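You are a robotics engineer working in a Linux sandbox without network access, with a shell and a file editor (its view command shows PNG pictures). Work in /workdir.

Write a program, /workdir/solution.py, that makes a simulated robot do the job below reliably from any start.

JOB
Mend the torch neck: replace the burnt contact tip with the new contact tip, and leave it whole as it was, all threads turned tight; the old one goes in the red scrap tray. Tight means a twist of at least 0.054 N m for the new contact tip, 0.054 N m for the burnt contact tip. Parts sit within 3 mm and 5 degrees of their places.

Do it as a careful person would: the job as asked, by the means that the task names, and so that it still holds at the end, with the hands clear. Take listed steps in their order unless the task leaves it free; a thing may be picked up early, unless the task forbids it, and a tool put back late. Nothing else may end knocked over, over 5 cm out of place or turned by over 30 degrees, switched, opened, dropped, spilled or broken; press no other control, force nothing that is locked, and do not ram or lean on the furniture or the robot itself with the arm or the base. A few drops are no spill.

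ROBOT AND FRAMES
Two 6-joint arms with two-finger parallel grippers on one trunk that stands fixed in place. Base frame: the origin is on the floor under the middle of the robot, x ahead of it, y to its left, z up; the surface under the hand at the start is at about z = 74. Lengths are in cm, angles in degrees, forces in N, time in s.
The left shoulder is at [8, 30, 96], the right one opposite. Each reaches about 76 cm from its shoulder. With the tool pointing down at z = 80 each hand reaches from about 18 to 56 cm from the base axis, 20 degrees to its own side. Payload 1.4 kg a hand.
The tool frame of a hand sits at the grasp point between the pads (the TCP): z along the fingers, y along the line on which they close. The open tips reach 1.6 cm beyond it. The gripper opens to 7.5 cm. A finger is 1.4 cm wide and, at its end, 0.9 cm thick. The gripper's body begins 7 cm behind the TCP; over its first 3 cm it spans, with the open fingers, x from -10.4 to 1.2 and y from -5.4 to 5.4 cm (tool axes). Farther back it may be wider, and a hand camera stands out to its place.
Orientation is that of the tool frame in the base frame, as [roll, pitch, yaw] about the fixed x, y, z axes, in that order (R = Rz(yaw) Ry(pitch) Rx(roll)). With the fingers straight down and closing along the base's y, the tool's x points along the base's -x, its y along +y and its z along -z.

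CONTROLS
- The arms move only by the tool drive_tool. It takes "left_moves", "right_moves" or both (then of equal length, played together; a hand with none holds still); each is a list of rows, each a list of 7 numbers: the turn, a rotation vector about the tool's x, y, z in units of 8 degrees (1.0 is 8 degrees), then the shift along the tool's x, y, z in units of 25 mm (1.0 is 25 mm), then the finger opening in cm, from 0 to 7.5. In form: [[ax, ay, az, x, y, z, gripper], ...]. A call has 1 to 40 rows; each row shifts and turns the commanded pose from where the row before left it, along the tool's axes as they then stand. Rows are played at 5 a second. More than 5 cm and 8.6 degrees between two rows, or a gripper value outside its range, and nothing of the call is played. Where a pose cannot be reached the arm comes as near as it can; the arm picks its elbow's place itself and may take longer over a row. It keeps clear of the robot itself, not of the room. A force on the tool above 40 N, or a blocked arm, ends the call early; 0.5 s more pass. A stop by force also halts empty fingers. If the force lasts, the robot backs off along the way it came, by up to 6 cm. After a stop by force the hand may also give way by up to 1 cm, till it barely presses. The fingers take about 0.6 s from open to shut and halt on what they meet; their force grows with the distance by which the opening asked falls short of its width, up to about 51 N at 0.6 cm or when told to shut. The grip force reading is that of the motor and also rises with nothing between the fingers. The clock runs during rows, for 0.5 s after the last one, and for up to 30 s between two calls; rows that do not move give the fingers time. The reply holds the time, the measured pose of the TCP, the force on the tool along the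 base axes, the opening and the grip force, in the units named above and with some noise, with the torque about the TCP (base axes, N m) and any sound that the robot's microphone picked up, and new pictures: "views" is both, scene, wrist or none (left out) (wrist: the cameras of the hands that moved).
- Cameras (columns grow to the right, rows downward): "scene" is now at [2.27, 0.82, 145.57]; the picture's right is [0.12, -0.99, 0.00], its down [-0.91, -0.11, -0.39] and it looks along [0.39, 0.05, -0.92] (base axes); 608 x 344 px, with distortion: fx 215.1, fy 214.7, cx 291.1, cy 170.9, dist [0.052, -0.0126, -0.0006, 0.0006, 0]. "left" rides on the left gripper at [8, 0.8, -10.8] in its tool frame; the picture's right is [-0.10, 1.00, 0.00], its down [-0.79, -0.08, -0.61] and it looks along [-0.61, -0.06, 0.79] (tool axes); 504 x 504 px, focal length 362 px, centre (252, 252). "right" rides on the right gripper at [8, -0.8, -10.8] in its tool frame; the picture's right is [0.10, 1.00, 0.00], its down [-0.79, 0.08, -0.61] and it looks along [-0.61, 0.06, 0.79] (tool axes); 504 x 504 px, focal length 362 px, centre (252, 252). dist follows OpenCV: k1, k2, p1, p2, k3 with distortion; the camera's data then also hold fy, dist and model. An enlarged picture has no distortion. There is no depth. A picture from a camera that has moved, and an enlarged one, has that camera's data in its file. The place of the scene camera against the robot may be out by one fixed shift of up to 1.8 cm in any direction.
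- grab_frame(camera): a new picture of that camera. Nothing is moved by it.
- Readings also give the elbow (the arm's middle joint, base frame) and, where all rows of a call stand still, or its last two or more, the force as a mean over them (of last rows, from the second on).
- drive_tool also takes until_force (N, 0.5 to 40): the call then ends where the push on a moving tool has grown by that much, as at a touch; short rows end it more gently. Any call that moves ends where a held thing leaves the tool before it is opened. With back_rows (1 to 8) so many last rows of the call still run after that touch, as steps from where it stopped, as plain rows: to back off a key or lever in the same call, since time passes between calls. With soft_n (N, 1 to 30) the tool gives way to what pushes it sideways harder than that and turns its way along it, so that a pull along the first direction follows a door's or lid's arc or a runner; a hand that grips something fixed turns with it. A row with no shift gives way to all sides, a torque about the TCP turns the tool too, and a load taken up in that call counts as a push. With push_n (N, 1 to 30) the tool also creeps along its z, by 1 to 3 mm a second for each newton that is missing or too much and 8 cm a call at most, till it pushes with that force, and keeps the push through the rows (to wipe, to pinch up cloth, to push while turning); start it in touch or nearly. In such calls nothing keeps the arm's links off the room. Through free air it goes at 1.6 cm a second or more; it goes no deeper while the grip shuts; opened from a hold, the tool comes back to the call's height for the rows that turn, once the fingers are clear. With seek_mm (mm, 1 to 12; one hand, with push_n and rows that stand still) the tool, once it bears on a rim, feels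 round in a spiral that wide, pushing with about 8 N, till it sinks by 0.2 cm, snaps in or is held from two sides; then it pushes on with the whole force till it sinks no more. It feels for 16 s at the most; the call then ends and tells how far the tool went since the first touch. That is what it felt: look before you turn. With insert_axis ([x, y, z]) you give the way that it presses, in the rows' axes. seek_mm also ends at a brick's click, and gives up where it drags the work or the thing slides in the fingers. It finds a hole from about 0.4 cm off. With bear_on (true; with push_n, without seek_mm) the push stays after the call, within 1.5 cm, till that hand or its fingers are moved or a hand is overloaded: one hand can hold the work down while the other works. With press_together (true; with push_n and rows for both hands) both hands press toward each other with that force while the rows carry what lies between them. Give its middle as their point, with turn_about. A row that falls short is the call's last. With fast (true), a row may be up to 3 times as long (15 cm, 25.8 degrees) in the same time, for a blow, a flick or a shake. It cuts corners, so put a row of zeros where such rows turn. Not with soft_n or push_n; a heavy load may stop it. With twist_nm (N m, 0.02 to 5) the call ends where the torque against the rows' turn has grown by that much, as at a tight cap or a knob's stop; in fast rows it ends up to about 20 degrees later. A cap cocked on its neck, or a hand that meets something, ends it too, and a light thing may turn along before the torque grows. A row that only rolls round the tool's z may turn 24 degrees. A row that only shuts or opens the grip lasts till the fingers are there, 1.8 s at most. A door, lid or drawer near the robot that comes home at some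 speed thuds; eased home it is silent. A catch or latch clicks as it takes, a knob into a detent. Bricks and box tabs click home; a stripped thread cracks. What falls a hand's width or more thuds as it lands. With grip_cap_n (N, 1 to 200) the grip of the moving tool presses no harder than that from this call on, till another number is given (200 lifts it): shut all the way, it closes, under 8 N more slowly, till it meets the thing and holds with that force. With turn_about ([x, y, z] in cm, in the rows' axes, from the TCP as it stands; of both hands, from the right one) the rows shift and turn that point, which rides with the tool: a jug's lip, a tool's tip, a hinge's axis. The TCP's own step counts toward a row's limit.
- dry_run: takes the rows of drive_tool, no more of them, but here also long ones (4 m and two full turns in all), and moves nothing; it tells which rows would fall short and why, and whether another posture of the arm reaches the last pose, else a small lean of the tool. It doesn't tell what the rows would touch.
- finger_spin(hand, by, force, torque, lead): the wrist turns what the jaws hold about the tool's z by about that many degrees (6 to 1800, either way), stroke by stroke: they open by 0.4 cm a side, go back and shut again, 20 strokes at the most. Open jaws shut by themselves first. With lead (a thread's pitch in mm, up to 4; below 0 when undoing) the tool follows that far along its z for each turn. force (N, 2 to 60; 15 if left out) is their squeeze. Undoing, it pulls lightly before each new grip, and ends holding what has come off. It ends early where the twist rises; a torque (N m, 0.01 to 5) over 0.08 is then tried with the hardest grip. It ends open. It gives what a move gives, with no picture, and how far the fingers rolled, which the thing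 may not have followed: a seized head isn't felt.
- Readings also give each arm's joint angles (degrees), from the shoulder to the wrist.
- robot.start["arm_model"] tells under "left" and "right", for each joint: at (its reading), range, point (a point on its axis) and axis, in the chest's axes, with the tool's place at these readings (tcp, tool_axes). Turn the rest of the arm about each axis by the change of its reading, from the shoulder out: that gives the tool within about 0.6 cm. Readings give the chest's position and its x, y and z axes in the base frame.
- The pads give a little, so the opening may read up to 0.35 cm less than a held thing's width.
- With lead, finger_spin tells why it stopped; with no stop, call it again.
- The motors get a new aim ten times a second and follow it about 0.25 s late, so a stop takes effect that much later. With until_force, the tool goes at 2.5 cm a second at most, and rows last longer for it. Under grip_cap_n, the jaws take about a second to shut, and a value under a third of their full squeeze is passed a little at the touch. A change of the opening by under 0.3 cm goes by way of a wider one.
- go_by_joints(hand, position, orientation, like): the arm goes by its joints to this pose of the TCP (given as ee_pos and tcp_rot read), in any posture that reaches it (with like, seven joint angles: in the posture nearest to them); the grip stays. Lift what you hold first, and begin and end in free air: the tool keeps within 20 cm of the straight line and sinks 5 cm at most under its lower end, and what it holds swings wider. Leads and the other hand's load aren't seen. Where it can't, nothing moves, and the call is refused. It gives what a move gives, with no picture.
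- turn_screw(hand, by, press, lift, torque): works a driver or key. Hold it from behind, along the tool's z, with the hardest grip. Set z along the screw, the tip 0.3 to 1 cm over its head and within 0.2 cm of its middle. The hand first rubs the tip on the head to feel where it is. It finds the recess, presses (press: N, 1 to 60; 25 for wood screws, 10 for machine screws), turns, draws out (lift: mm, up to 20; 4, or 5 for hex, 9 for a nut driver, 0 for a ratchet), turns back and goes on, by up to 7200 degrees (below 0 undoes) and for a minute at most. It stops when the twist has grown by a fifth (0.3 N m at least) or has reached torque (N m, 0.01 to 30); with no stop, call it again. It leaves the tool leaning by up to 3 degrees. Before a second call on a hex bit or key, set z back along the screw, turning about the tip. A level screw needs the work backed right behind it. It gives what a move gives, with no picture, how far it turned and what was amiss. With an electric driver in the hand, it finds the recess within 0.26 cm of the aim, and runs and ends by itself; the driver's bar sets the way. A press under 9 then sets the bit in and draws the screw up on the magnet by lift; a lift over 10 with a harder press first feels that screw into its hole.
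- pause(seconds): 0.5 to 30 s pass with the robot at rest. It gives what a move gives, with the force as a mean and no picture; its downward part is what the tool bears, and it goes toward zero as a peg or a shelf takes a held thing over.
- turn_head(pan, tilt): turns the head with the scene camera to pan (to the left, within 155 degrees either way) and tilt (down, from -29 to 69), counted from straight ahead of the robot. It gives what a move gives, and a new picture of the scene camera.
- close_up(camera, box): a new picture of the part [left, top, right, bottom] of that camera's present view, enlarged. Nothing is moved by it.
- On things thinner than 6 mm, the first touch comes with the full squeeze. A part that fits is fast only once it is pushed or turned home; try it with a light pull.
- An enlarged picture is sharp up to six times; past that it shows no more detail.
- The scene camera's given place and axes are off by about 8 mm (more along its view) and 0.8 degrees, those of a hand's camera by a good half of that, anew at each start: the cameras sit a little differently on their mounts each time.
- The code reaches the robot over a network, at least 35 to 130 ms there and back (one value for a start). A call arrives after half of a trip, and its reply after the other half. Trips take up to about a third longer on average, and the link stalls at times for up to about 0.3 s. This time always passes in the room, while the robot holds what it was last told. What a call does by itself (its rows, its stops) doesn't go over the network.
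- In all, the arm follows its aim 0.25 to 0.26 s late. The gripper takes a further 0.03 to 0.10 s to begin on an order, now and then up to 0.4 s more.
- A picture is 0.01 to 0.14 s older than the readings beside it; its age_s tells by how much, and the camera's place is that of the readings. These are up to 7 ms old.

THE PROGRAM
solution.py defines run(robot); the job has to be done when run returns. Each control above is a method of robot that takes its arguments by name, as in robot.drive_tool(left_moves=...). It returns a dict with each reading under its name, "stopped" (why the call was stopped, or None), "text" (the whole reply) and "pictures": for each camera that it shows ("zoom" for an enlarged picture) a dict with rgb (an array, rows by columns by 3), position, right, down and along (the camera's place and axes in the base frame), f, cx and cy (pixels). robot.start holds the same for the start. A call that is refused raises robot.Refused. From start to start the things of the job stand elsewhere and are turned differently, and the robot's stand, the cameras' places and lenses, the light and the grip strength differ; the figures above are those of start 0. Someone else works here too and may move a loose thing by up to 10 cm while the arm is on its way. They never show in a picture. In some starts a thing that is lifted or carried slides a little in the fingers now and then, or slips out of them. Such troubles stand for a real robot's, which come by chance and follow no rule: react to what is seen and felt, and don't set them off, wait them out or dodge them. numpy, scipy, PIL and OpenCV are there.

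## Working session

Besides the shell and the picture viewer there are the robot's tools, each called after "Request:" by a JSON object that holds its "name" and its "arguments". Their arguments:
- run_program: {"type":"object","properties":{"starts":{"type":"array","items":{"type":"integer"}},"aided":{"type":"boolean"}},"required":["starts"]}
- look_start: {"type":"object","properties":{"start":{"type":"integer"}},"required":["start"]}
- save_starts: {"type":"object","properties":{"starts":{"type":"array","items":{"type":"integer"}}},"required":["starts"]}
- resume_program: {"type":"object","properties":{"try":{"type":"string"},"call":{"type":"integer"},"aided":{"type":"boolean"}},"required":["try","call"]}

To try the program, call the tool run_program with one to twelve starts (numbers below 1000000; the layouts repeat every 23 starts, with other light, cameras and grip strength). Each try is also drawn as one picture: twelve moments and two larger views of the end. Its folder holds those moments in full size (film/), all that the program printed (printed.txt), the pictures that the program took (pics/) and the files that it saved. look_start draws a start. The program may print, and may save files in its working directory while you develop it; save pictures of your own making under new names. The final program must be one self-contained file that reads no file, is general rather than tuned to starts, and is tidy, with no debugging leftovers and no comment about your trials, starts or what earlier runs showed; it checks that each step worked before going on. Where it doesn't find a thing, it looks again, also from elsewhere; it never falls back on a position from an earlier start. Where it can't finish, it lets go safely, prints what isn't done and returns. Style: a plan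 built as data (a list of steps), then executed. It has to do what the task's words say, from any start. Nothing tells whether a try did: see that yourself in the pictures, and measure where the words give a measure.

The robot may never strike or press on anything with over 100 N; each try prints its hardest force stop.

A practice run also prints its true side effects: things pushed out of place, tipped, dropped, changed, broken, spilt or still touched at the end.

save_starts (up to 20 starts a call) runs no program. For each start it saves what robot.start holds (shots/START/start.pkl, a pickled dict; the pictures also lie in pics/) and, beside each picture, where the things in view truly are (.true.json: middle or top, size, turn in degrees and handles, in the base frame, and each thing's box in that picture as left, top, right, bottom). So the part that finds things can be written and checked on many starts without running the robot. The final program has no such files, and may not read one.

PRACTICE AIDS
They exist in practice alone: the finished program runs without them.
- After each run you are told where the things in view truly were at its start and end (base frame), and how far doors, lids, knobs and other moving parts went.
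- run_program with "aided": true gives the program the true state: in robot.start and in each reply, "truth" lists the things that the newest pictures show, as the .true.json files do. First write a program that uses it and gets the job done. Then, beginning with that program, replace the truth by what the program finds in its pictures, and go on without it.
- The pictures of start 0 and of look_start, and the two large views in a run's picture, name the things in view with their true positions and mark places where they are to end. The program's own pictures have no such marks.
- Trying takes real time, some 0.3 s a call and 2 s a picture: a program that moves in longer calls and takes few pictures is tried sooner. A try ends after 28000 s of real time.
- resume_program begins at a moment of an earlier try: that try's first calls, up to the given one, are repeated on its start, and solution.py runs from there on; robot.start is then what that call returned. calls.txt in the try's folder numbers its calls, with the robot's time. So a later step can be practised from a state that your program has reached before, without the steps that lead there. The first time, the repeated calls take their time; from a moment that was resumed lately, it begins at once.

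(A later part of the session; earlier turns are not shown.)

Request:
{"name": "run_program", "arguments": {"starts": [200,201,203,205,206,207,208], "aided": true}}

```text
start 200: the program ran to its end; ended at 995 s after 530 calls; force stops 0; side effects: none; picture: runs/038_start200/film.png
truly, at the start (base frame, cm): new contact tip middle [37.4, -17.4, 76.1], turned -164.0 degrees; gas nozzle middle [36.7, -12.7, 87.9], turned -135.0 degrees; red scrap tray top [42.7, 8.2, 74.4], turned 45.0 degrees; leaflet middle [54.5, -41.0, 87.3], turned -129.0 degrees; red scrap tray middle [42.7, 8.2, 75.4], turned -135.0 degrees; green plug middle [62.9, 35.6, 74.7], turned -45.0 degrees; black plug middle [67.3, 34.6, 74.7], turned -45.0 degrees; yellow plug middle [68.9, 30.7, 74.7], turned -45.0 degrees; red plug middle [73.3, 29.5, 74.7], turned -45.0 degrees; blue plug middle [74.2, 24.9, 74.7], turned -45.0 degrees
truly, at the end (base frame, cm): new contact tip middle [36.7, -12.7, 88.9], turned -126.0 degrees; gas nozzle middle [36.7, -12.7, 87.9], turned -135.0 degrees; red scrap tray top [42.7, 8.2, 74.4], turned 45.0 degrees; leaflet middle [54.5, -41.0, 87.3], turned -129.0 degrees; green plug middle [62.9, 35.6, 74.7], turned -45.0 degrees; red scrap tray middle [42.7, 8.2, 75.4], turned -135.0 degrees; black plug middle [67.3, 34.6, 74.7], turned -45.0 degrees
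Trouble: the new tip does not go over the holder's top
Done: the new tip is tight, the nozzle is on, and the burnt tip is in the scrap tray.

start 201: the program ran to its end; ended at 808 s after 394 calls; force stops 0; side effects: none; picture: runs/038_start201/film.png
truly, at the start (base frame, cm): new contact tip middle [44.8, 2.1, 76.1], turned 45.0 degrees; gas nozzle middle [39.9, 7.0, 87.9], turned -90.0 degrees; red scrap tray top [29.4, 26.0, 74.4], turned 90.0 degrees; red scrap tray middle [29.4, 26.0, 75.4], turned -90.0 degrees; leaflet middle [63.3, -6.3, 87.3], turned -76.0 degrees; green plug middle [24.2, 59.7, 74.7], turned 0.0 degrees; black plug middle [28.1, 62.1, 74.7], turned 0.0 degrees
truly, at the end (base frame, cm): new contact tip middle [39.9, 7.0, 88.9], turned 133.0 degrees; gas nozzle middle [40.0, 6.9, 87.9], turned -79.0 degrees; burnt contact tip middle [30.5, 26.0, 75.0], turned -96.0 degrees; red scrap tray top [29.4, 26.0, 74.4], turned 90.0 degrees; red scrap tray middle [29.4, 26.0, 75.4], turned -90.0 degrees; green plug middle [24.2, 59.7, 74.7], turned 0.0 degrees; yellow plug middle [32.0, 60.5, 74.7], turned 0.0 degrees; blue plug middle [39.8, 60.1, 74.7], turned 0.0 degrees; red plug middle [35.9, 62.7, 74.7], turned 0.0 degrees
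Done: the new tip is tight, the nozzle is on, and the burnt tip is in the scrap tray.

start 203: the program ran to its end; ended at 824 s after 395 calls; force stops 0; side effects: none; picture: runs/038_start203/film.png
truly, at the start (base frame, cm): gas nozzle middle [39.9, 7.0, 87.9], turned -90.0 degrees; red scrap tray top [29.4, 26.0, 74.4], turned 90.0 degrees; red scrap tray middle [29.4, 26.0, 75.4], turned -90.0 degrees; leaflet middle [61.8, 7.5, 87.3], turned -82.0 degrees
truly, at the end (base frame, cm): new contact tip middle [39.9, 7.0, 88.9], turned -141.0 degrees; gas nozzle middle [39.9, 7.0, 87.9], turned -86.0 degrees; burnt contact tip middle [30.8, 25.6, 75.0], turned -100.0 degrees; red scrap tray top [29.4, 26.0, 74.4], turned 90.0 degrees; red scrap tray middle [29.4, 26.0, 75.4], turned -90.0 degrees; green plug middle [24.2, 59.7, 74.7], turned 0.0 degrees; yellow plug middle [32.0, 60.5, 74.7], turned 0.0 degrees; black plug middle [28.1, 62.1, 74.7], turned 0.0 degrees; blue plug middle [39.8, 60.1, 74.7], turned 0.0 degrees; red plug middle [35.9, 62.7, 74.7], turned 0.0 degrees
Done: the new tip is tight, the nozzle is on, and the burnt tip is in the scrap tray.

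start 205: the program ran to its end; ended at 812 s after 384 calls; force stops 0; side effects: none; picture: runs/038_start205/film.png
truly, at the start (base frame, cm): new contact tip middle [41.5, -17.8, 76.1], turned 79.0 degrees; gas nozzle middle [43.8, -12.7, 87.9], turned -135.0 degrees; red scrap tray top [49.8, 8.2, 74.4], turned 45.0 degrees; red scrap tray middle [49.8, 8.2, 75.4], turned -135.0 degrees; leaflet middle [73.0, -27.6, 87.3], turned -135.0 degrees; green plug middle [69.9, 35.6, 74.7], turned -45.0 degrees; black plug middle [74.4, 34.6, 74.7], turned -45.0 degrees; yellow plug middle [76.0, 30.7, 74.7], turned -45.0 degrees; red plug middle [80.3, 29.5, 74.7], turned -45.0 degrees; blue plug middle [81.2, 24.9, 74.7], turned -45.0 degrees
truly, at the end (base frame, cm): new contact tip middle [43.8, -12.7, 88.9], turned 132.0 degrees; gas nozzle middle [43.8, -12.7, 87.9], turned -141.0 degrees; burnt contact tip middle [49.4, 7.9, 75.0], turned 130.0 degrees; red scrap tray top [49.8, 8.2, 74.4], turned 45.0 degrees; red scrap tray middle [49.8, 8.2, 75.4], turned -135.0 degrees
Done: the new tip is tight, the nozzle is on, and the burnt tip is in the scrap tray.

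start 206: the program ran to its end; ended at 856 s after 400 calls; force stops 0; side effects: none; picture: runs/038_start206/film.png
truly, at the start (base frame, cm): new contact tip middle [29.3, -5.8, 76.1], turned -14.0 degrees; gas nozzle middle [39.9, -3.0, 87.9], turned -90.0 degrees; red scrap tray top [48.7, -6.0, 74.4], turned 15.0 degrees; blue plug middle [39.8, 50.1, 74.7], turned 0.0 degrees; yellow plug middle [32.0, 50.5, 74.7], turned 0.0 degrees; red plug middle [35.9, 52.7, 74.7], turned 0.0 degrees; black plug middle [28.1, 52.1, 74.7], turned 0.0 degrees; green plug middle [24.2, 49.7, 74.7], turned 0.0 degrees; red scrap tray middle [48.7, -6.0, 75.4], turned -165.0 degrees; leaflet middle [72.4, -4.1, 87.3], turned -94.0 degrees
truly, at the end (base frame, cm): new contact tip middle [39.9, -3.0, 88.9], turned 29.0 degrees; gas nozzle middle [39.9, -3.1, 87.9], turned -91.0 degrees; burnt contact tip middle [49.3, -5.5, 76.5], turned -49.0 degrees; red scrap tray top [48.7, -6.0, 74.4], turned 15.0 degrees; yellow plug middle [32.0, 50.5, 74.7], turned 0.0 degrees; green plug middle [24.2, 49.7, 74.7], turned 0.0 degrees; black plug middle [28.1, 52.1, 74.7], turned 0.0 degrees; red plug middle [35.9, 52.7, 74.7], turned 0.0 degrees; blue plug middle [39.8, 50.1, 74.7], turned 0.0 degrees
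Done: the new tip is tight, the nozzle is on, and the burnt tip is in the scrap tray.

start 207: the program ran to its end; ended at 865 s after 422 calls; force stops 0; side effects: none; picture: runs/038_start207/film.png
truly, at the start (base frame, cm): new contact tip middle [52.5, -8.3, 76.1], turned -7.0 degrees; gas nozzle middle [44.9, -8.0, 87.9], turned -90.0 degrees; red scrap tray top [34.4, 11.0, 74.4], turned 90.0 degrees; yellow plug middle [37.0, 45.5, 74.7], turned 0.0 degrees; blue plug middle [44.8, 45.1, 74.7], turned 0.0 degrees; red plug middle [40.9, 47.7, 74.7], turned 0.0 degrees; green plug middle [29.2, 44.7, 74.7], turned 0.0 degrees; black plug middle [33.1, 47.1, 74.7], turned 0.0 degrees; red scrap tray middle [34.4, 11.0, 75.4], turned -90.0 degrees; leaflet middle [66.0, 0.5, 87.3], turned -91.0 degrees
truly, at the end (base frame, cm): new contact tip middle [44.9, -8.0, 88.9], turned 60.0 degrees; gas nozzle middle [44.9, -8.0, 87.9], turned -91.0 degrees; burnt contact tip middle [34.6, 11.3, 76.5], turned -14.0 degrees; red scrap tray top [34.4, 11.0, 74.4], turned 90.0 degrees; green plug middle [29.2, 44.7, 74.7], turned 0.0 degrees; black plug middle [33.1, 47.1, 74.7], turned 0.0 degrees; yellow plug middle [37.0, 45.5, 74.7], turned 0.0 degrees; red plug middle [40.9, 47.7, 74.7], turned 0.0 degrees; blue plug middle [44.8, 45.1, 74.7], turned 0.0 degrees; red scrap tray middle [34.4, 11.0, 75.4], turned -90.0 degrees
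Done: the new tip is tight, the nozzle is on, and the burnt tip is in the scrap tray.

start 208: the program ran to its end; ended at 1108 s after 539 calls; force stops 0; side effects: none; picture: runs/038_start208/film.png
truly, at the start (base frame, cm): new contact tip middle [47.4, -21.2, 76.1], turned -42.0 degrees; gas nozzle middle [44.9, -3.0, 87.9], turned -90.0 degrees; red scrap tray top [34.4, 16.0, 74.4], turned 90.0 degrees; red scrap tray middle [34.4, 16.0, 75.4], turned -90.0 degrees; yellow plug middle [37.0, 50.5, 74.7], turned 0.0 degrees; blue plug middle [44.8, 50.1, 74.7], turned 0.0 degrees; green plug middle [29.2, 49.7, 74.7], turned 0.0 degrees; red plug middle [40.9, 52.7, 74.7], turned 0.0 degrees; black plug middle [33.1, 52.1, 74.7], turned 0.0 degrees; leaflet middle [63.6, -4.1, 87.3], turned -89.0 degrees
truly, at the end (base frame, cm): new contact tip middle [44.9, -3.0, 88.9], turned 63.0 degrees; gas nozzle middle [44.9, -3.1, 87.9], turned -74.0 degrees; burnt contact tip middle [35.5, 17.6, 76.5], turned -20.0 degrees; red scrap tray top [34.4, 16.0, 74.4], turned 90.0 degrees; green plug middle [29.2, 49.7, 74.7], turned 0.0 degrees; black plug middle [33.1, 52.1, 74.7], turned 0.0 degrees; yellow plug middle [37.0, 50.5, 74.7], turned 0.0 degrees; red plug middle [40.9, 52.7, 74.7], turned 0.0 degrees; blue plug middle [44.8, 50.1, 74.7], turned 0.0 degrees; red scrap tray middle [34.4, 16.0, 75.4], turned -90.0 degrees
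Trouble: the right arm stopped: stopped in row 10 (right hand): the held thing left the tool; the commanded pose is now the measured one
Trouble: the nozzle has to be gripped anew
Trouble: the right arm stopped: stopped in row 2 (right hand): the arm was blocked; the commanded pose is now the measured one
Done: the new tip is tight, the nozzle is on, and the burnt tip is in the scrap tray.
```

```bash
cd /workdir; grep -vE " sight |settle|stroke |pull |fingertip|calibrate|peck| off " runs/038_start208/log.txt | cut -c1-260 | head -120
```

```text
#0 t0 STEP name=find the torch neck and the scrap tray
#1   TRUE new contact tip [47.4, -21.2, 76.1] tilt 0 yaw -42.0
#1   TRUE gas nozzle [44.9, -3.0, 87.9] tilt 0 yaw -90.0
#1   TRUE red scrap tray [34.4, 16.0, 75.4] tilt 0 yaw -90.0
#6 t10 overview
#6 t10 neck neck=[45.2  -3.89 84.4 ] score=0.8296582651138306
#6 t10 tray tray=[35.25 15.   90.  ] score=0.8096747398376465
#6 t10 tray tray=[35.25 15.   90.  ] score=0.8096747398376465
#6 t10 survey name=new tip likely=[(array([ 47.77, -22.18,  74.  ]), array([0., 0., 1.]), np.float64(0.79))]
#14   TRUE burnt contact tip [44.9, -3.0, 88.9] tilt 0 yaw -90.0
#44 t72 STEP name=take the nozzle off
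#44 t72 grip name=nozzle hand=right yaw=0 lean=22
#59   TRUE gas nozzle [44.7, -3.1, 89.8] tilt 1 yaw -90.0
#59 !! drive_tool None ['heard: pop']
#61   TRUE gas nozzle [44.5, -3.2, 95.4] tilt 2 yaw -90.0
#62 t106 grip name=new tip fallback=right yaw=-30 lean=15
#62 t106 put_down point=[36.06 -7.95 74.  ] yaw=0 lean=22 bare=7.300000190734863 first=True
#63   TRUE gas nozzle [35.4, -7.8, 80.4] tilt 2 yaw -88.0
#66   TRUE gas nozzle [35.4, -7.6, 77.8] tilt 1 yaw -87.0
#67   TRUE gas nozzle [35.4, -7.6, 77.5] tilt 1 yaw -87.0
#67 t126 down rest=[-0.31 -0.31  0.02] force=[-2.7 -2.2  8.6]
#70 t131 STEP name=unscrew the burnt tip
#75 t144 strokes lean=22 low=-59.74645323386175 high=60.25354676613826
#109   TRUE burnt contact tip [44.9, -3.0, 89.1] tilt 0 yaw 28.0
#154   TRUE burnt contact tip [44.9, -3.0, 89.3] tilt 0 yaw -95.0
#190   TRUE burnt contact tip [45.1, -2.8, 89.7] tilt 1 yaw 20.0
#192   TRUE burnt contact tip [45.3, -2.7, 90.4] tilt 1 yaw 21.0
#193   TRUE burnt contact tip [45.3, -2.7, 93.3] tilt 1 yaw 21.0
#193 t409 STEP name=put the burnt tip in the scrap tray
#193 t409 tray_way along=0 height=0.3 yaw=0 lean=22
#194   TRUE burnt contact tip [35.4, 16.1, 84.8] tilt 1 yaw -20.0
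#195 t414 tray tray=[35.25 16.5  90.  ] score=0.76515132188797
#195 t414 tray_way along=0 height=0.3 yaw=0 lean=30
#196   TRUE burnt contact tip [35.2, 17.3, 84.2] tilt 7 yaw -20.0
#197 t417 tray tray=[35.25 17.   90.  ] score=0.7134183049201965
#199   TRUE burnt contact tip [35.3, 17.3, 80.6] tilt 7 yaw -20.0
#200 t421 tray tray=[35.25 17.   90.  ] score=0.8626023530960083
#201   TRUE burnt contact tip [35.3, 17.4, 76.5] tilt 7 yaw -20.0
#202 t425 tray tray=[35.5  15.75 90.  ] score=0.8171810507774353
#204   TRUE burnt contact tip [35.5, 17.6, 76.5] tilt 0 yaw -20.0
#206 t432 hand opening=3.26 t=432.2
#206 t432 tray tray=[35.25 16.5  90.  ] score=0.8560070395469666
#206 t432 STEP name=start the new tip in its thread
#208 t442 overview
#208 t442 tray tray=[35.25 15.   90.  ] score=0.7627271413803101
#208 t442 survey name=nozzle likely=[(array([35.95, -8.6 , 74.  ]), array([0., 0., 1.]), np.float64(0.88))]
#208 t442 survey name=new tip likely=[(array([ 47.77, -22.18,  74.  ]), array([0., 0., 1.]), np.float64(0.79)), (array([35.16, -8.08, 74.59]), array([ 0.91, -0.41,  0.  ]), np.float64(0.53))]
#208 t442 grip name=new tip hand=right yaw=-30 lean=15
#223   TRUE new contact tip [47.2, -21.2, 77.8] tilt 1 yaw -42.0
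#224   TRUE new contact tip [46.5, -20.8, 83.1] tilt 0 yaw -42.0
#226   TRUE new contact tip [44.8, -2.8, 92.0] tilt 1 yaw 59.0
#230   TRUE new contact tip [44.8, -2.9, 90.1] tilt 1 yaw 59.0
#232   TRUE new contact tip [44.9, -3.2, 90.1] tilt 1 yaw 58.0
#234   TRUE new contact tip [45.0, -3.2, 90.4] tilt 1 yaw 60.0
#239   TRUE new contact tip [44.6, -3.0, 90.4] tilt 1 yaw 57.0
#241   TRUE new contact tip [44.5, -3.0, 89.7] tilt 2 yaw 57.0
#245   TRUE new contact tip [44.5, -3.0, 90.0] tilt 2 yaw 57.0
#247   TRUE new contact tip [45.0, -3.0, 90.0] tilt 0 yaw 63.0
#252   TRUE new contact tip [44.9, -3.0, 89.4] tilt 0 yaw 62.0
#254 t519 turned foot=[ 0.03 -0.02  2.82] force=[-1.4 -0.8 -0.2]
#262 t528 height name=new tip height=2.830077138068103 plain=[-0.02 -0.09  2.91]
#262 t528 STEP name=screw the new tip tight
#267 t541 strokes lean=22 low=-59.74645323386175 high=60.25354676613826
#286   TRUE new contact tip [44.9, -3.0, 89.2] tilt 0 yaw -39.0
#320   TRUE new contact tip [44.9, -3.0, 89.0] tilt 0 yaw 89.0
#362 t805 height name=new tip height=2.298631697272893 plain=[-0.1   0.22  2.34]
#365 t812 STEP name=push the nozzle back on
#367 t817 overview
#367 t817 tray tray=[35.25 15.   90.  ] score=0.76264888048172
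#367 t817 survey name=nozzle likely=[(array([35.95, -8.6 , 74.  ]), array([0., 0., 1.]), np.float64(0.88))]
#367 t817 grip name=nozzle hand=right yaw=0 lean=22
#385   TRUE gas nozzle [35.5, -7.6, 79.6] tilt 0 yaw -86.0
#386   TRUE gas nozzle [33.6, -9.0, 83.8] tilt 1 yaw -90.0
#388   TRUE gas nozzle [39.5, -4.5, 75.3] tilt 90 yaw -53.0
#388 !! drive_tool stopped in row 10 (right hand): the held thing left the tool; the commanded pose is now the measured one ['heard: thud', 'stopped in row 10 (right hand): the held thing left the tool; the commanded pose is now the measured one']
#388 t856 TROUBLE what=the right arm stopped: stopped in row 10 (right hand): the held thing left the tool; the commanded pose is now the measured one
#399 t875 overview
#399 t875 tray tray=[35.25 15.   90.  ] score=0.763900876045227
#399 t875 survey name=nozzle likely=[(array([37.21, -7.49, 75.24]), array([0.81, 0.59, 0.  ]), np.float64(0.87))]
#399 t875 STEP name=push the nozzle back on
#400 t875 overview
#400 t875 tray tray=[35.25 15.   90.  ] score=0.7652024626731873
#400 t875 survey name=nozzle likely=[(array([37.21, -7.49, 75.24]), array([0.81, 0.59, 0.  ]), np.float64(0.87))]
#400 t875 grip name=nozzle fallback=right yaw=-1 lean=40
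#415   TRUE gas nozzle [39.4, -4.5, 77.1] tilt 91 yaw -53.0
#416   TRUE gas nozzle [36.5, -6.8, 80.8] tilt 91 yaw -52.0
#417 t906 put_down point=[31.51 -0.98 74.  ] yaw=60 lean=41 bare=6.5 first=True
#418   TRUE gas nozzle [30.9, -0.7, 78.4] tilt 90 yaw 19.0
#421   TRUE gas nozzle [30.8, -1.0, 75.5] tilt 90 yaw 19.0
#422   TRUE gas nozzle [31.4, -0.4, 75.3] tilt 89 yaw 17.0
#422 t920 down rest=[0.02 0.07 0.06] force=[0.  0.4 4.1]
#424   TRUE gas nozzle [31.2, -0.5, 75.3] tilt 90 yaw 18.0
#425 t925 TROUBLE what=the nozzle has to be gripped anew
#429 t934 overview
#429 t934 tray tray=[35.25 15.   90.  ] score=0.7615128755569458
#429 t934 survey name=nozzle likely=[(array([32.81, -4.77, 75.24]), array([-0.31,  0.95,  0.  ]), np.float64(0.92)), (array([ 60.2 , -23.96,  74.  ]), array([0., 0., 1.]), np.float64(0.49))]
#429 t934 STEP name=push the nozzle back on
#430 t934 overview
#430 t934 tray tray=[35.25 15.   90.  ] score=0.7635491490364075
#430 t934 survey name=nozzle likely=[(array([32.8 , -4.77, 75.24]), array([-0.31,  0.95,  0.  ]), np.float64(0.91))]
#430 t934 grip name=nozzle hand=right yaw=59 lean=-15
#445   TRUE gas nozzle [31.2, -0.5, 76.8] tilt 90 yaw 19.0
#446   TRUE gas nozzle [30.7, 1.2, 81.8] tilt 90 yaw 18.0
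#448   TRUE gas nozzle [44.3, -3.0, 94.5] tilt 2 yaw -105.0
#453   TRUE gas nozzle [44.5, -3.2, 94.7] tilt 2 yaw -106.0
#456   TRUE gas nozzle [44.6, -3.1, 94.9] tilt 1 yaw -105.0
#459   TRUE gas nozzle [44.6, -3.2, 91.6] tilt 1 yaw -105.0
#464   TRUE gas nozzle [44.7, -3.1, 91.3] tilt 0 yaw -105.0
#467   TRUE gas nozzle [44.7, -3.1, 91.5] tilt 0 yaw -105.0
#469   TRUE gas nozzle [44.7, -3.1, 90.1] tilt 1 yaw -105.0
#470   TRUE gas nozzle [44.7, -3.1, 89.8] tilt 1 yaw -105.0
#470 t1002 push foot=[-0.03 -0.06  1.91] force=[1.2 0.6 1.2] tilt=[-0.51 -0.39]
#471   TRUE gas nozzle [44.7, -3.1, 89.4] tilt 1 yaw -105.0
#471 t1004 push foot=[-0.03 -0.07  1.48] force=[0.9 0.4 1.2] tilt=[-0.6  -0.45]
#472   TRUE gas nozzle [44.8, -3.1, 89.1] tilt 0 yaw -105.0
#472 t1005 push foot=[0.12 0.   1.18] force=[1.6 0.1 1.4] tilt=[-1.02 -0.72]
#473   TRUE gas nozzle [44.9, -3.0, 88.8] tilt 1 yaw -105.0
#473 t1006 push foot=[0.18 0.08 0.93] force=[0.7 0.7 2. ] tilt=[-1.26 -0.91]
#474 t1007 push foot=[0.16 0.04 0.69] force=[-1.1 -1.5  4.9] tilt=[-1.38 -0.92]
#475   TRUE gas nozzle [44.8, -3.0, 88.4] tilt 1 yaw -105.0
```

View /workdir/runs/038_start208/film.png

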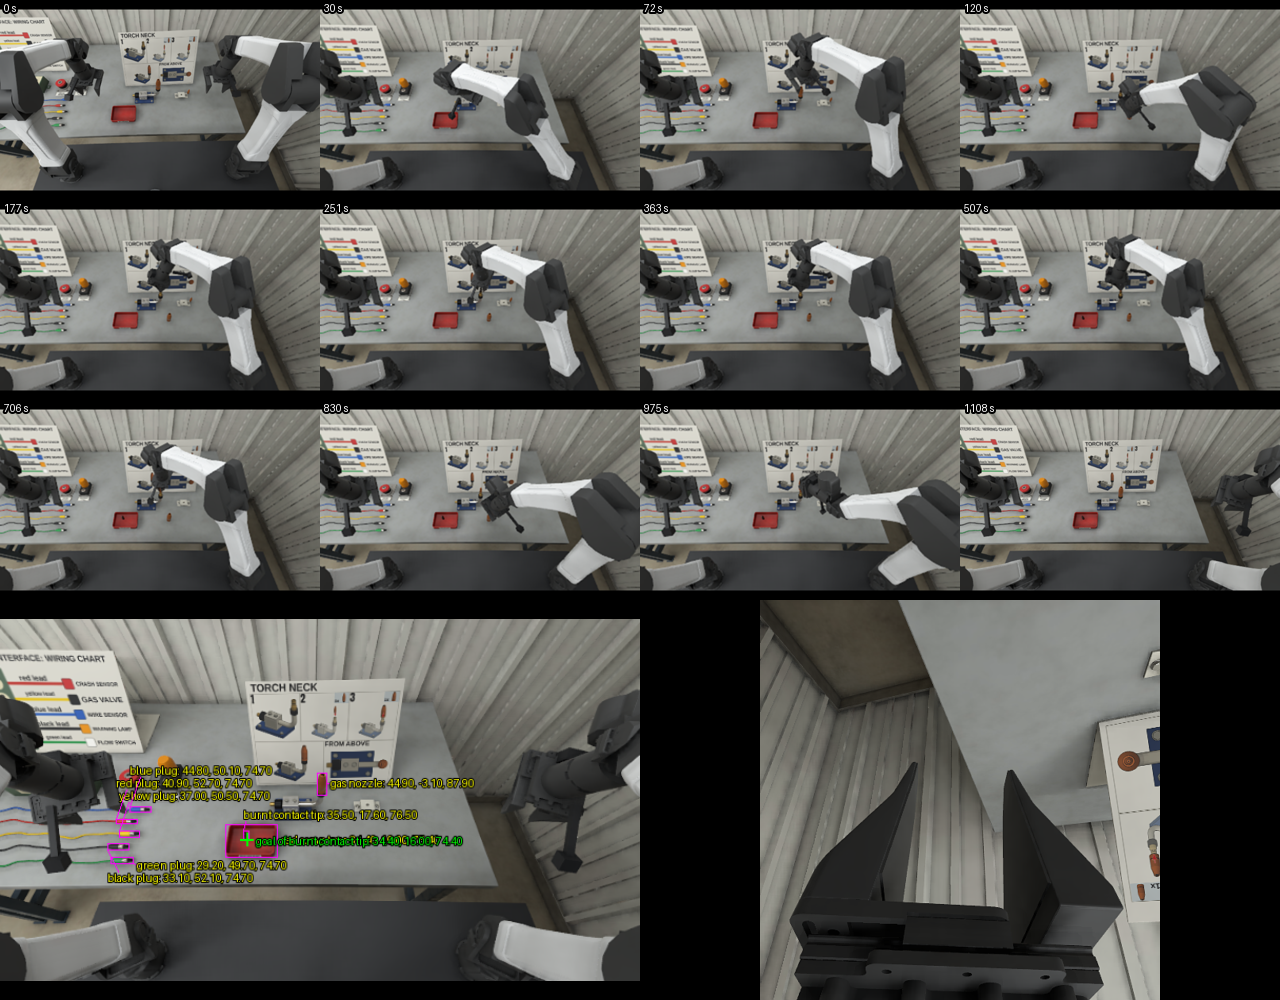

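```bash
cd /workdir; sed -n '/^#475/,$p' runs/038_start208/log.txt | cut -c1-260 | head -120
```

```text
#475   TRUE gas nozzle [44.8, -3.0, 88.4] tilt 1 yaw -105.0
#475 t1008 push foot=[ 0.11 -0.    0.39] force=[0.5 0.5 6.7] tilt=[-1.1  -0.63]
#476 !! drive_tool stopped in row 2 (right hand): the arm was blocked; the commanded pose is now the measured one ['stops so far: 1', 'stopped in row 2 (right hand): the arm was blocked; the commanded pose is now the measured one']
#476 t1009 TROUBLE what=the right arm stopped: stopped in row 2 (right hand): the arm was blocked; the commanded pose is now the measured one
#477 !! pause None ['stops so far: 1']
#478 !! go_by_joints None ['stops so far: 1']
#479 !! drive_tool None ['stops so far: 1']
#479 t1013 pull aim=0.6 rose=0.13 force=[ 2.2  1.3 -4.1]
#480 !! drive_tool None ['stops so far: 1']
#480 t1014 pull aim=1.2 rose=0.18 force=[ 4.8  4.2 -7.4]
#481 !! drive_tool None ['stops so far: 1']
#482 !! go_by_joints None ['stops so far: 1']
#483 !! drive_tool None ['stops so far: 1']
#484 !! drive_tool None ['stops so far: 1']
#485 !! drive_tool None ['stops so far: 1']
#486 t1027 overview
#486 t1027 tray tray=[35.25 15.   90.  ] score=0.7623579502105713
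#486 t1027 STEP name=push the nozzle back on
#486 t1027 grip name=nozzle hand=right yaw=-30 lean=22
#487 !! drive_tool None ['stops so far: 1']
#488 !! drive_tool None ['stops so far: 1']
#490 t1038 sight NOZZLE q0.94 s0.89 room [45.32 -4.11 84.88] [-0.4  0.2] tool [ 0.94 -0.22 11.4 ] [-21.3   0.4]
#491 !! go_by_joints None ['stops so far: 1']
#492 !! drive_tool None ['stops so far: 1']
#493 t1043 sight NOZZLE q0.92 s0.85 room [45.15 -3.85 84.84] [-0.4  0.3] tool [ 1.33 -0.2   6.77] [-21.8   0.9]
#494 !! drive_tool None ['stops so far: 1']
#495 t1046 sight NOZZLE q0.91 s0.86 room [45.15 -3.78 84.82] [-0.4  0.3] tool [ 1.02 -0.28  3.24] [-21.7   0.9]
#496 !! go_by_joints None ['stops so far: 1']
#497 !! drive_tool None ['stops so far: 1']
#497 t1049 settle miss=[ 0.05 -0.02 -0.07  0.41  0.45 -2.43] tries=1
#498 t1049 sight NOZZLE q0.92 s0.92 room [45.14 -3.79 84.83] [-0.3  0.3] tool [ 0.97 -0.02  3.25] [-21.6  -0.1]
#499 !! drive_tool None ['stops so far: 1']
#500 !! drive_tool None ['stops so far: 1']
#501   TRUE gas nozzle [44.9, -3.0, 89.0] tilt 1 yaw -104.0
#501 !! drive_tool None ['stops so far: 1']
#501 t1054 pull aim=0.6 rose=0.74 force=[-0.3 -0.7 -2.2]
#502   TRUE gas nozzle [44.8, -3.0, 89.4] tilt 1 yaw -104.0
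#502 !! drive_tool None ['stops so far: 1']
#502 t1056 pull aim=1.2 rose=1.08 force=[-0.8 -0.3 -2.6]
#503   TRUE gas nozzle [44.9, -3.0, 89.9] tilt 1 yaw -104.0
#503 !! drive_tool None ['stops so far: 1']
#503 t1057 pull aim=1.8 rose=1.62 force=[ 0.5 -0.2 -2.4]
#504   TRUE gas nozzle [44.8, -3.0, 90.2] tilt 1 yaw -104.0
#504 !! drive_tool None ['stops so far: 1']
#505   TRUE gas nozzle [44.8, -3.0, 96.7] tilt 1 yaw -104.0
#505 !! drive_tool None ['stops so far: 1']
#506 t1063 sight NOZZLE q0.94 s0.91 room [45.08 -3.79 93.23] [-0.1  0.6] tool [ 0.97 -0.01  3.26] [-21.5   0.1]
#507   TRUE gas nozzle [44.8, -2.9, 95.4] tilt 1 yaw -77.0
#507 !! drive_tool None ['stops so far: 1']
#508 !! go_by_joints None ['stops so far: 1']
#509 t1066 sight NOZZLE q0.95 s0.89 room [45.1  -3.77 91.88] [0.3 0.4] tool [ 0.97 -0.01  3.25] [-21.5   0.1]
#510 t1066 sight HOLDER q0.85 s0.70 room [45.19 -3.88 84.37] [0.5 0.3] tool [ 3.73 -0.15 10.24] [-21.6  -0. ]
#511 !! go_by_joints None ['stops so far: 1']
#511 t1068 settle miss=[-0.03 -0.15 -0.2   0.41 -0.39 -0.05] tries=0
#512   TRUE gas nozzle [44.8, -2.9, 91.5] tilt 0 yaw -74.0
#512 !! drive_tool None ['stops so far: 1']
#513 t1072 sight NOZZLE q0.95 s0.91 room [45.14 -3.73 87.96] [0.3 0.3] tool [ 0.92 -0.    3.28] [-21.6   0. ]
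#514 t1072 sight HOLDER q0.76 s0.68 room [45.26 -3.8  84.36] [ 0.1 -0.1] tool [ 2.19 -0.13  6.64] [-21.2  -0.1]
#515 !! go_by_joints None ['stops so far: 1']
#516 !! drive_tool None ['stops so far: 1']
#517   TRUE gas nozzle [44.9, -3.0, 91.8] tilt 1 yaw -73.0
#517 !! drive_tool None ['stops so far: 1']
#517 t1077 settle miss=[-0.1  -0.02  0.14  0.63 -0.13 -1.08] tries=2
#518 !! go_by_joints None ['stops so far: 1']
#519   TRUE gas nozzle [45.2, -2.8, 91.8] tilt 1 yaw -73.0
#519 !! drive_tool None ['stops so far: 1']
#520   TRUE gas nozzle [45.0, -2.9, 91.7] tilt 1 yaw -73.0
#520 !! drive_tool None ['stops so far: 1']
#520 t1080 settle miss=[-0.07  0.   -0.01  0.99 -0.44 -1.37] tries=2
#521 !! go_by_joints None ['stops so far: 1']
#522   TRUE gas nozzle [44.8, -3.0, 89.6] tilt 3 yaw -73.0
#522 !! drive_tool None ['stops so far: 1']
#522 t1083 peck aim=[0. 0. 0.] foot=[-0.26 -0.23 -1.5 ] rim=-0.25 force=[-0.3  0.3 -0.7]
#523   TRUE gas nozzle [45.0, -2.9, 88.9] tilt 2 yaw -73.0
#523 !! drive_tool None ['stops so far: 1']
#523 t1085 push foot=[-0.08  0.01  0.98] force=[3.2 2.8 0.5] tilt=[1.17 1.23]
#524 !! drive_tool None ['stops so far: 1']
#524 t1086 push foot=[-0.09  0.03  0.9 ] force=[2.5 1.8 0.9] tilt=[0.61 0.49]
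#525   TRUE gas nozzle [44.9, -3.0, 88.7] tilt 0 yaw -74.0
#525 !! drive_tool None ['stops so far: 1']
#525 t1087 push foot=[-0.08  0.04  0.85] force=[2.9 1.3 2.1] tilt=[ 0.07 -0.12]
#526 !! drive_tool None ['stops so far: 1']
#526 t1088 push foot=[-0.11  0.03  0.73] force=[2.3 0.9 4.4] tilt=[-0.46 -0.58]
#527   TRUE gas nozzle [44.9, -3.0, 88.5] tilt 1 yaw -74.0
#527 !! drive_tool None ['stops so far: 1']
#527 t1089 push foot=[-0.13  0.01  0.52] force=[0.  0.5 4.6] tilt=[-0.46 -0.58]
#528   TRUE gas nozzle [44.9, -3.0, 88.3] tilt 1 yaw -74.0
#528 !! drive_tool None ['stops so far: 1']
#528 t1090 push foot=[-0.16  0.03  0.33] force=[-0.4  0.6 10. ] tilt=[-0.4  -0.66]
#529 !! drive_tool None ['stops so far: 1']
#529 t1091 push foot=[-0.22  0.02  0.2 ] force=[ 0.3  0.8 11.7] tilt=[-0.17 -0.84]
#530   TRUE gas nozzle [44.9, -3.1, 87.9] tilt 1 yaw -74.0
#530 !! drive_tool None ['heard: snap', 'stops so far: 1']
#530 t1092 push foot=[-0.25 -0.   -0.23] force=[-0.1  0.4 11.4] tilt=[-0.17 -0.84]
#531 !! drive_tool None ['stops so far: 1']
#531 t1093 push foot=[-0.28 -0.03 -0.28] force=[ 0.5  1.2 16.4] tilt=[-0.08 -0.79]
#532 !! go_by_joints None ['stops so far: 1']
#533 !! drive_tool None ['stops so far: 1']
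#533 t1095 pull aim=0.6 rose=0.13 force=[ -0.7   0.1 -11.8]
#534 !! drive_tool None ['stops so far: 1']
#535 !! go_by_joints None ['stops so far: 1']
#536 !! drive_tool None ['stops so far: 1']
#537 !! drive_tool None ['stops so far: 1']
#538 t1102 sight NOZZLE q0.92 s0.92 room [45.08 -3.78 84.4 ] [-0.4 -1. ] tool [ 1.4  -0.03 11.39] [-22.2  -0. ]
#538 t1102 height name=nozzle height=-0.0843864132671428 plain=[-0.12  0.11 -0.  ]
#538 t1102 STEP name=draw the hands clear
#539 !! drive_tool None ['stops so far: 1']
```

```bash
cd /workdir; grep -l "blocked" runs/0*/log.txt | tr '\n' ' '; echo; cat tools/mont.py tools/pk.py | head -70; ls tmp | head -100 | tr '\n' ' '
```

```text
runs/032_start3/log.txt runs/032_start6/log.txt runs/034_start13/log.txt runs/038_start208/log.txt 
import sys
from PIL import Image, ImageDraw
def mont(files, out, cols=2, scale=1.0, label=True):
    ims=[Image.open(f).convert('RGB') if isinstance(f,str) else Image.fromarray(f) for f in files]
    ims=[i.resize((int(i.width*scale),int(i.height*scale)),Image.LANCZOS) for i in ims]
    w=max(i.width for i in ims); h=max(i.height for i in ims)
    rows=(len(ims)+cols-1)//cols
    M=Image.new('RGB',(w*cols,h*rows))
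    for k,i in enumerate(ims):
        if label:
            ImageDraw.Draw(i).text((3,3),'/'.join(files[k].split('/')[-3::2]) if isinstance(files[k],str) else str(k),fill=(0,255,255))
        M.paste(i,((k%cols)*w,(k//cols)*h))
    M.save(out)
if __name__=='__main__':
    mont(sys.argv[4:],sys.argv[1],int(sys.argv[2]),float(sys.argv[3]))
import pickle, sys, cv2, numpy as np
sys.path.insert(0,'/workdir/tools')
from mont import mont
def load(run):
    return pickle.load(open(f'/workdir/runs/{run}/log.pkl','rb'))
def pic(e):
    p=dict(e['picture']); p['rgb']=cv2.imdecode(p['rgb'],1); return p
if __name__=='__main__':
    L=load(sys.argv[1]); calls=set(map(int,sys.argv[4:]))
    mont([pic(e)['rgb'] for e in L if 'picture' in e and e['call'] in calls],'/workdir/tmp/m.png',int(sys.argv[2]),float(sys.argv[3]))
cal.py cov.pkl cov.py cov2.py cov3.py dry.py dry2.py e1.py e10.py e11.py e12.py e13.py e14.py e15.py e2.py e3.py e4.py e5.py e6.py e7.py e8.py e9.py f1.py f2.py f3.py f4.py fing.pkl fits8.pkl g1.py g2.py h1.py j1.py j2.py j3.py k.py k1.py k2.py log.pkl log.txt m.png m0.png mock.py p2.py p3.py p4.py prof.py r1.py rect.py rect2.py rect3.py res.py rj.py s1.py smoke.py sv.py sv1.py sv2.py t1.py t11.py t12.py t13.py t14.py t2.py top.py v1.py v2.py 
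```

```bash
cd /workdir; awk '$2>770 && $2<1130' runs/037_start207/calls.txt | awk '{printf "%s:%s:%s  ",$1,$2,substr($4,1,5)}'; echo; ls runs/037_start207/pics/*.png | sed 's/.*\///' | tail -120 | tr '\n' ' '; ls runs/037_start207/film
```

```text
366:773.4:drive  367:774.1:drive  368:775.5:drive  369:781.6:drive  370:781.7:close  371:782.3:close  372:784.0:go_by  373:785.3:drive  374:787.9:drive  375:793.1:drive  376:793.1:close  377:796.2:drive  378:802.0:drive  379:802.0:grab_  380:802.3:close  381:803.9:go_by  382:806.1:drive  383:806.2:close  384:809.7:drive  385:809.7:close  386:811.3:go_by  387:812.7:drive  388:812.7:close  389:814.7:drive  390:816.3:drive  391:818.3:drive  392:821.3:drive  393:821.3:close  394:830.2:drive  395:830.2:close  396:831.6:go_by  397:833.6:drive  398:835.8:drive  399:836.5:go_by  400:838.1:drive  401:840.7:drive  402:842.3:pause  403:843.0:go_by  404:848.3:drive  405:848.3:close  406:849.3:close  407:851.8:drive  408:859.7:drive  409:859.8:grab_  410:860.0:close  411:862.2:drive  412:865.0:drive  413:865.0:grab_  414:865.2:close  415:866.5:go_by  416:868.9:drive  417:869.0:close  418:872.1:drive  419:872.2:close  420:873.5:go_by  421:874.9:drive  422:876.3:drive  423:876.3:close  424:877.8:drive  425:879.4:drive  426:881.5:drive  427:884.5:drive  428:884.5:close  429:888.2:drive  430:889.7:pause  431:890.5:go_by  432:891.2:go_by  433:892.8:drive  434:900.7:drive  435:900.7:close  436:904.0:pause  437:904.8:go_by  438:904.9:close  439:910.2:drive  440:910.3:grab_  441:910.6:close  442:922.6:drive  443:928.4:drive  444:929.1:go_by  445:933.4:drive  446:934.1:go_by  447:935.5:drive  448:939.1:drive  449:947.0:drive  450:947.8:go_by  451:949.4:drive  452:952.0:drive  453:956.9:drive  454:956.9:close  455:962.0:drive  456:962.0:grab_  457:962.2:close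  458:965.0:drive  459:970.0:drive  460:970.1:grab_  461:970.3:close  462:972.0:go_by  463:974.5:drive  464:974.5:close  465:977.9:drive  466:978.0:close  467:979.6:go_by  468:980.9:drive  469:981.0:close  470:982.8:drive  471:984.4:drive  472:986.4:drive  473:989.7:drive  474:989.8:close  475:998.8:drive  476:999.6:go_by  477:999.6:close  478:1000.5:close  479:1002.0:go_by  480:1003.4:drive  481:1004.7:drive  482:1006.1:drive  483:1008.9:drive  484:1009.0:close  485:1009.8:close  486:1011.4:go_by  487:1012.8:drive  488:1014.2:drive  489:1015.6:drive  490:1016.3:go_by  491:1017.7:drive  492:1018.5:go_by  493:1020.6:drive  494:1021.7:drive  495:1022.6:drive  496:1023.6:drive  497:1024.6:drive  498:1025.5:drive  499:1026.5:drive  500:1028.2:drive  501:1029.7:pause  502:1030.5:go_by  503:1031.9:drive  504:1032.9:drive  505:1033.6:go_by  506:1035.2:drive  507:1037.6:drive  508:1044.4:drive  509:1044.5:close  510:1050.1:drive  511:1055.2:drive  512:1055.2:grab_  513:1055.6:close  514:1057.2:go_by  515:1059.6:drive  516:1059.7:close  517:1063.1:drive  518:1063.1:close  519:1065.1:drive  520:1066.6:drive  521:1068.1:drive  522:1069.5:drive  523:1070.8:drive  524:1072.2:drive  525:1073.8:drive  526:1077.2:drive  527:1077.3:close  528:1081.0:drive  529:1082.6:pause  530:1083.3:go_by  531:1084.1:go_by  532:1085.7:drive  533:1087.8:drive  534:1090.1:drive  535:1091.8:drive  536:1091.9:grab_  537:1092.2:close  538:1098.0:drive  539:1098.0:close  540:1099.0:close  541:1105.5:drive  542:1105.5:grab_  543:1111.5:drive  544:1111.5:grab_  545:1115.4:drive  546:1115.5:grab_  547:1118.4:drive  548:1118.5:grab_  549:1122.6:drive  550:1122.6:grab_  551:1126.3:drive  552:1126.3:grab_  
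247_right.png 252_right.png 254_zoom.png 256_right.png 257_zoom.png 261_right.png 262_zoom.png 265_zoom.png 267_zoom.png 272_zoom.png 275_zoom.png 276_zoom.png 281_zoom.png 282_zoom.png 288_zoom.png 289_zoom.png 305_zoom.png 306_zoom.png 310_zoom.png 420_zoom.png 421_zoom.png 426_zoom.png 429_right.png 430_zoom.png 434_zoom.png 436_zoom.png 439_zoom.png 444_zoom.png 446_zoom.png 456_zoom.png 457_zoom.png 461_right.png 462_zoom.png 465_right.png 466_zoom.png 469_zoom.png 471_zoom.png 475_zoom.png 480_zoom.png 488_zoom.png 491_zoom.png 493_right.png 494_zoom.png 508_zoom.png 510_right.png 511_zoom.png 514_right.png 515_zoom.png 518_zoom.png 520_zoom.png 523_zoom.png 528_zoom.png 532_zoom.png 533_zoom.png 539_zoom.png 540_zoom.png 564_zoom.png 568_right.png 569_zoom.png 572_zoom.png 574_zoom.png 583_zoom.png 592_right.png 593_zoom.png 595_zoom.png 596_zoom.png 598_right.png 601_right.png 603_right.png 605_right.png 607_right.png 609_right.png 611_right.png 616_right.png 617_zoom.png 619_zoom.png 620_zoom.png 622_right.png 624_right.png 626_right.png 628_right.png 631_right.png 633_right.png 635_right.png 640_right.png 641_zoom.png 643_zoom.png 644_zoom.png 646_right.png 648_right.png 650_right.png 652_right.png 654_right.png 656_right.png 658_right.png 664_right.png 665_zoom.png 667_zoom.png 668_zoom.png 670_right.png 672_right.png 674_right.png 676_right.png 678_right.png 680_right.png 682_right.png 687_right.png 688_zoom.png 690_zoom.png 691_zoom.png 694_right.png 696_right.png 698_right.png 700_right.png 702_right.png 704_right.png 706_right.png 711_right.png 712_zoom.png 714_zoom.png 00_0s.png
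01_35s.png
02_84s.png
03_129s.png
04_207s.png
05_292s.png
06_467s.png
07_652s.png
08_806s.png
09_949s.png
10_1172s.png
11_1349s.png
```

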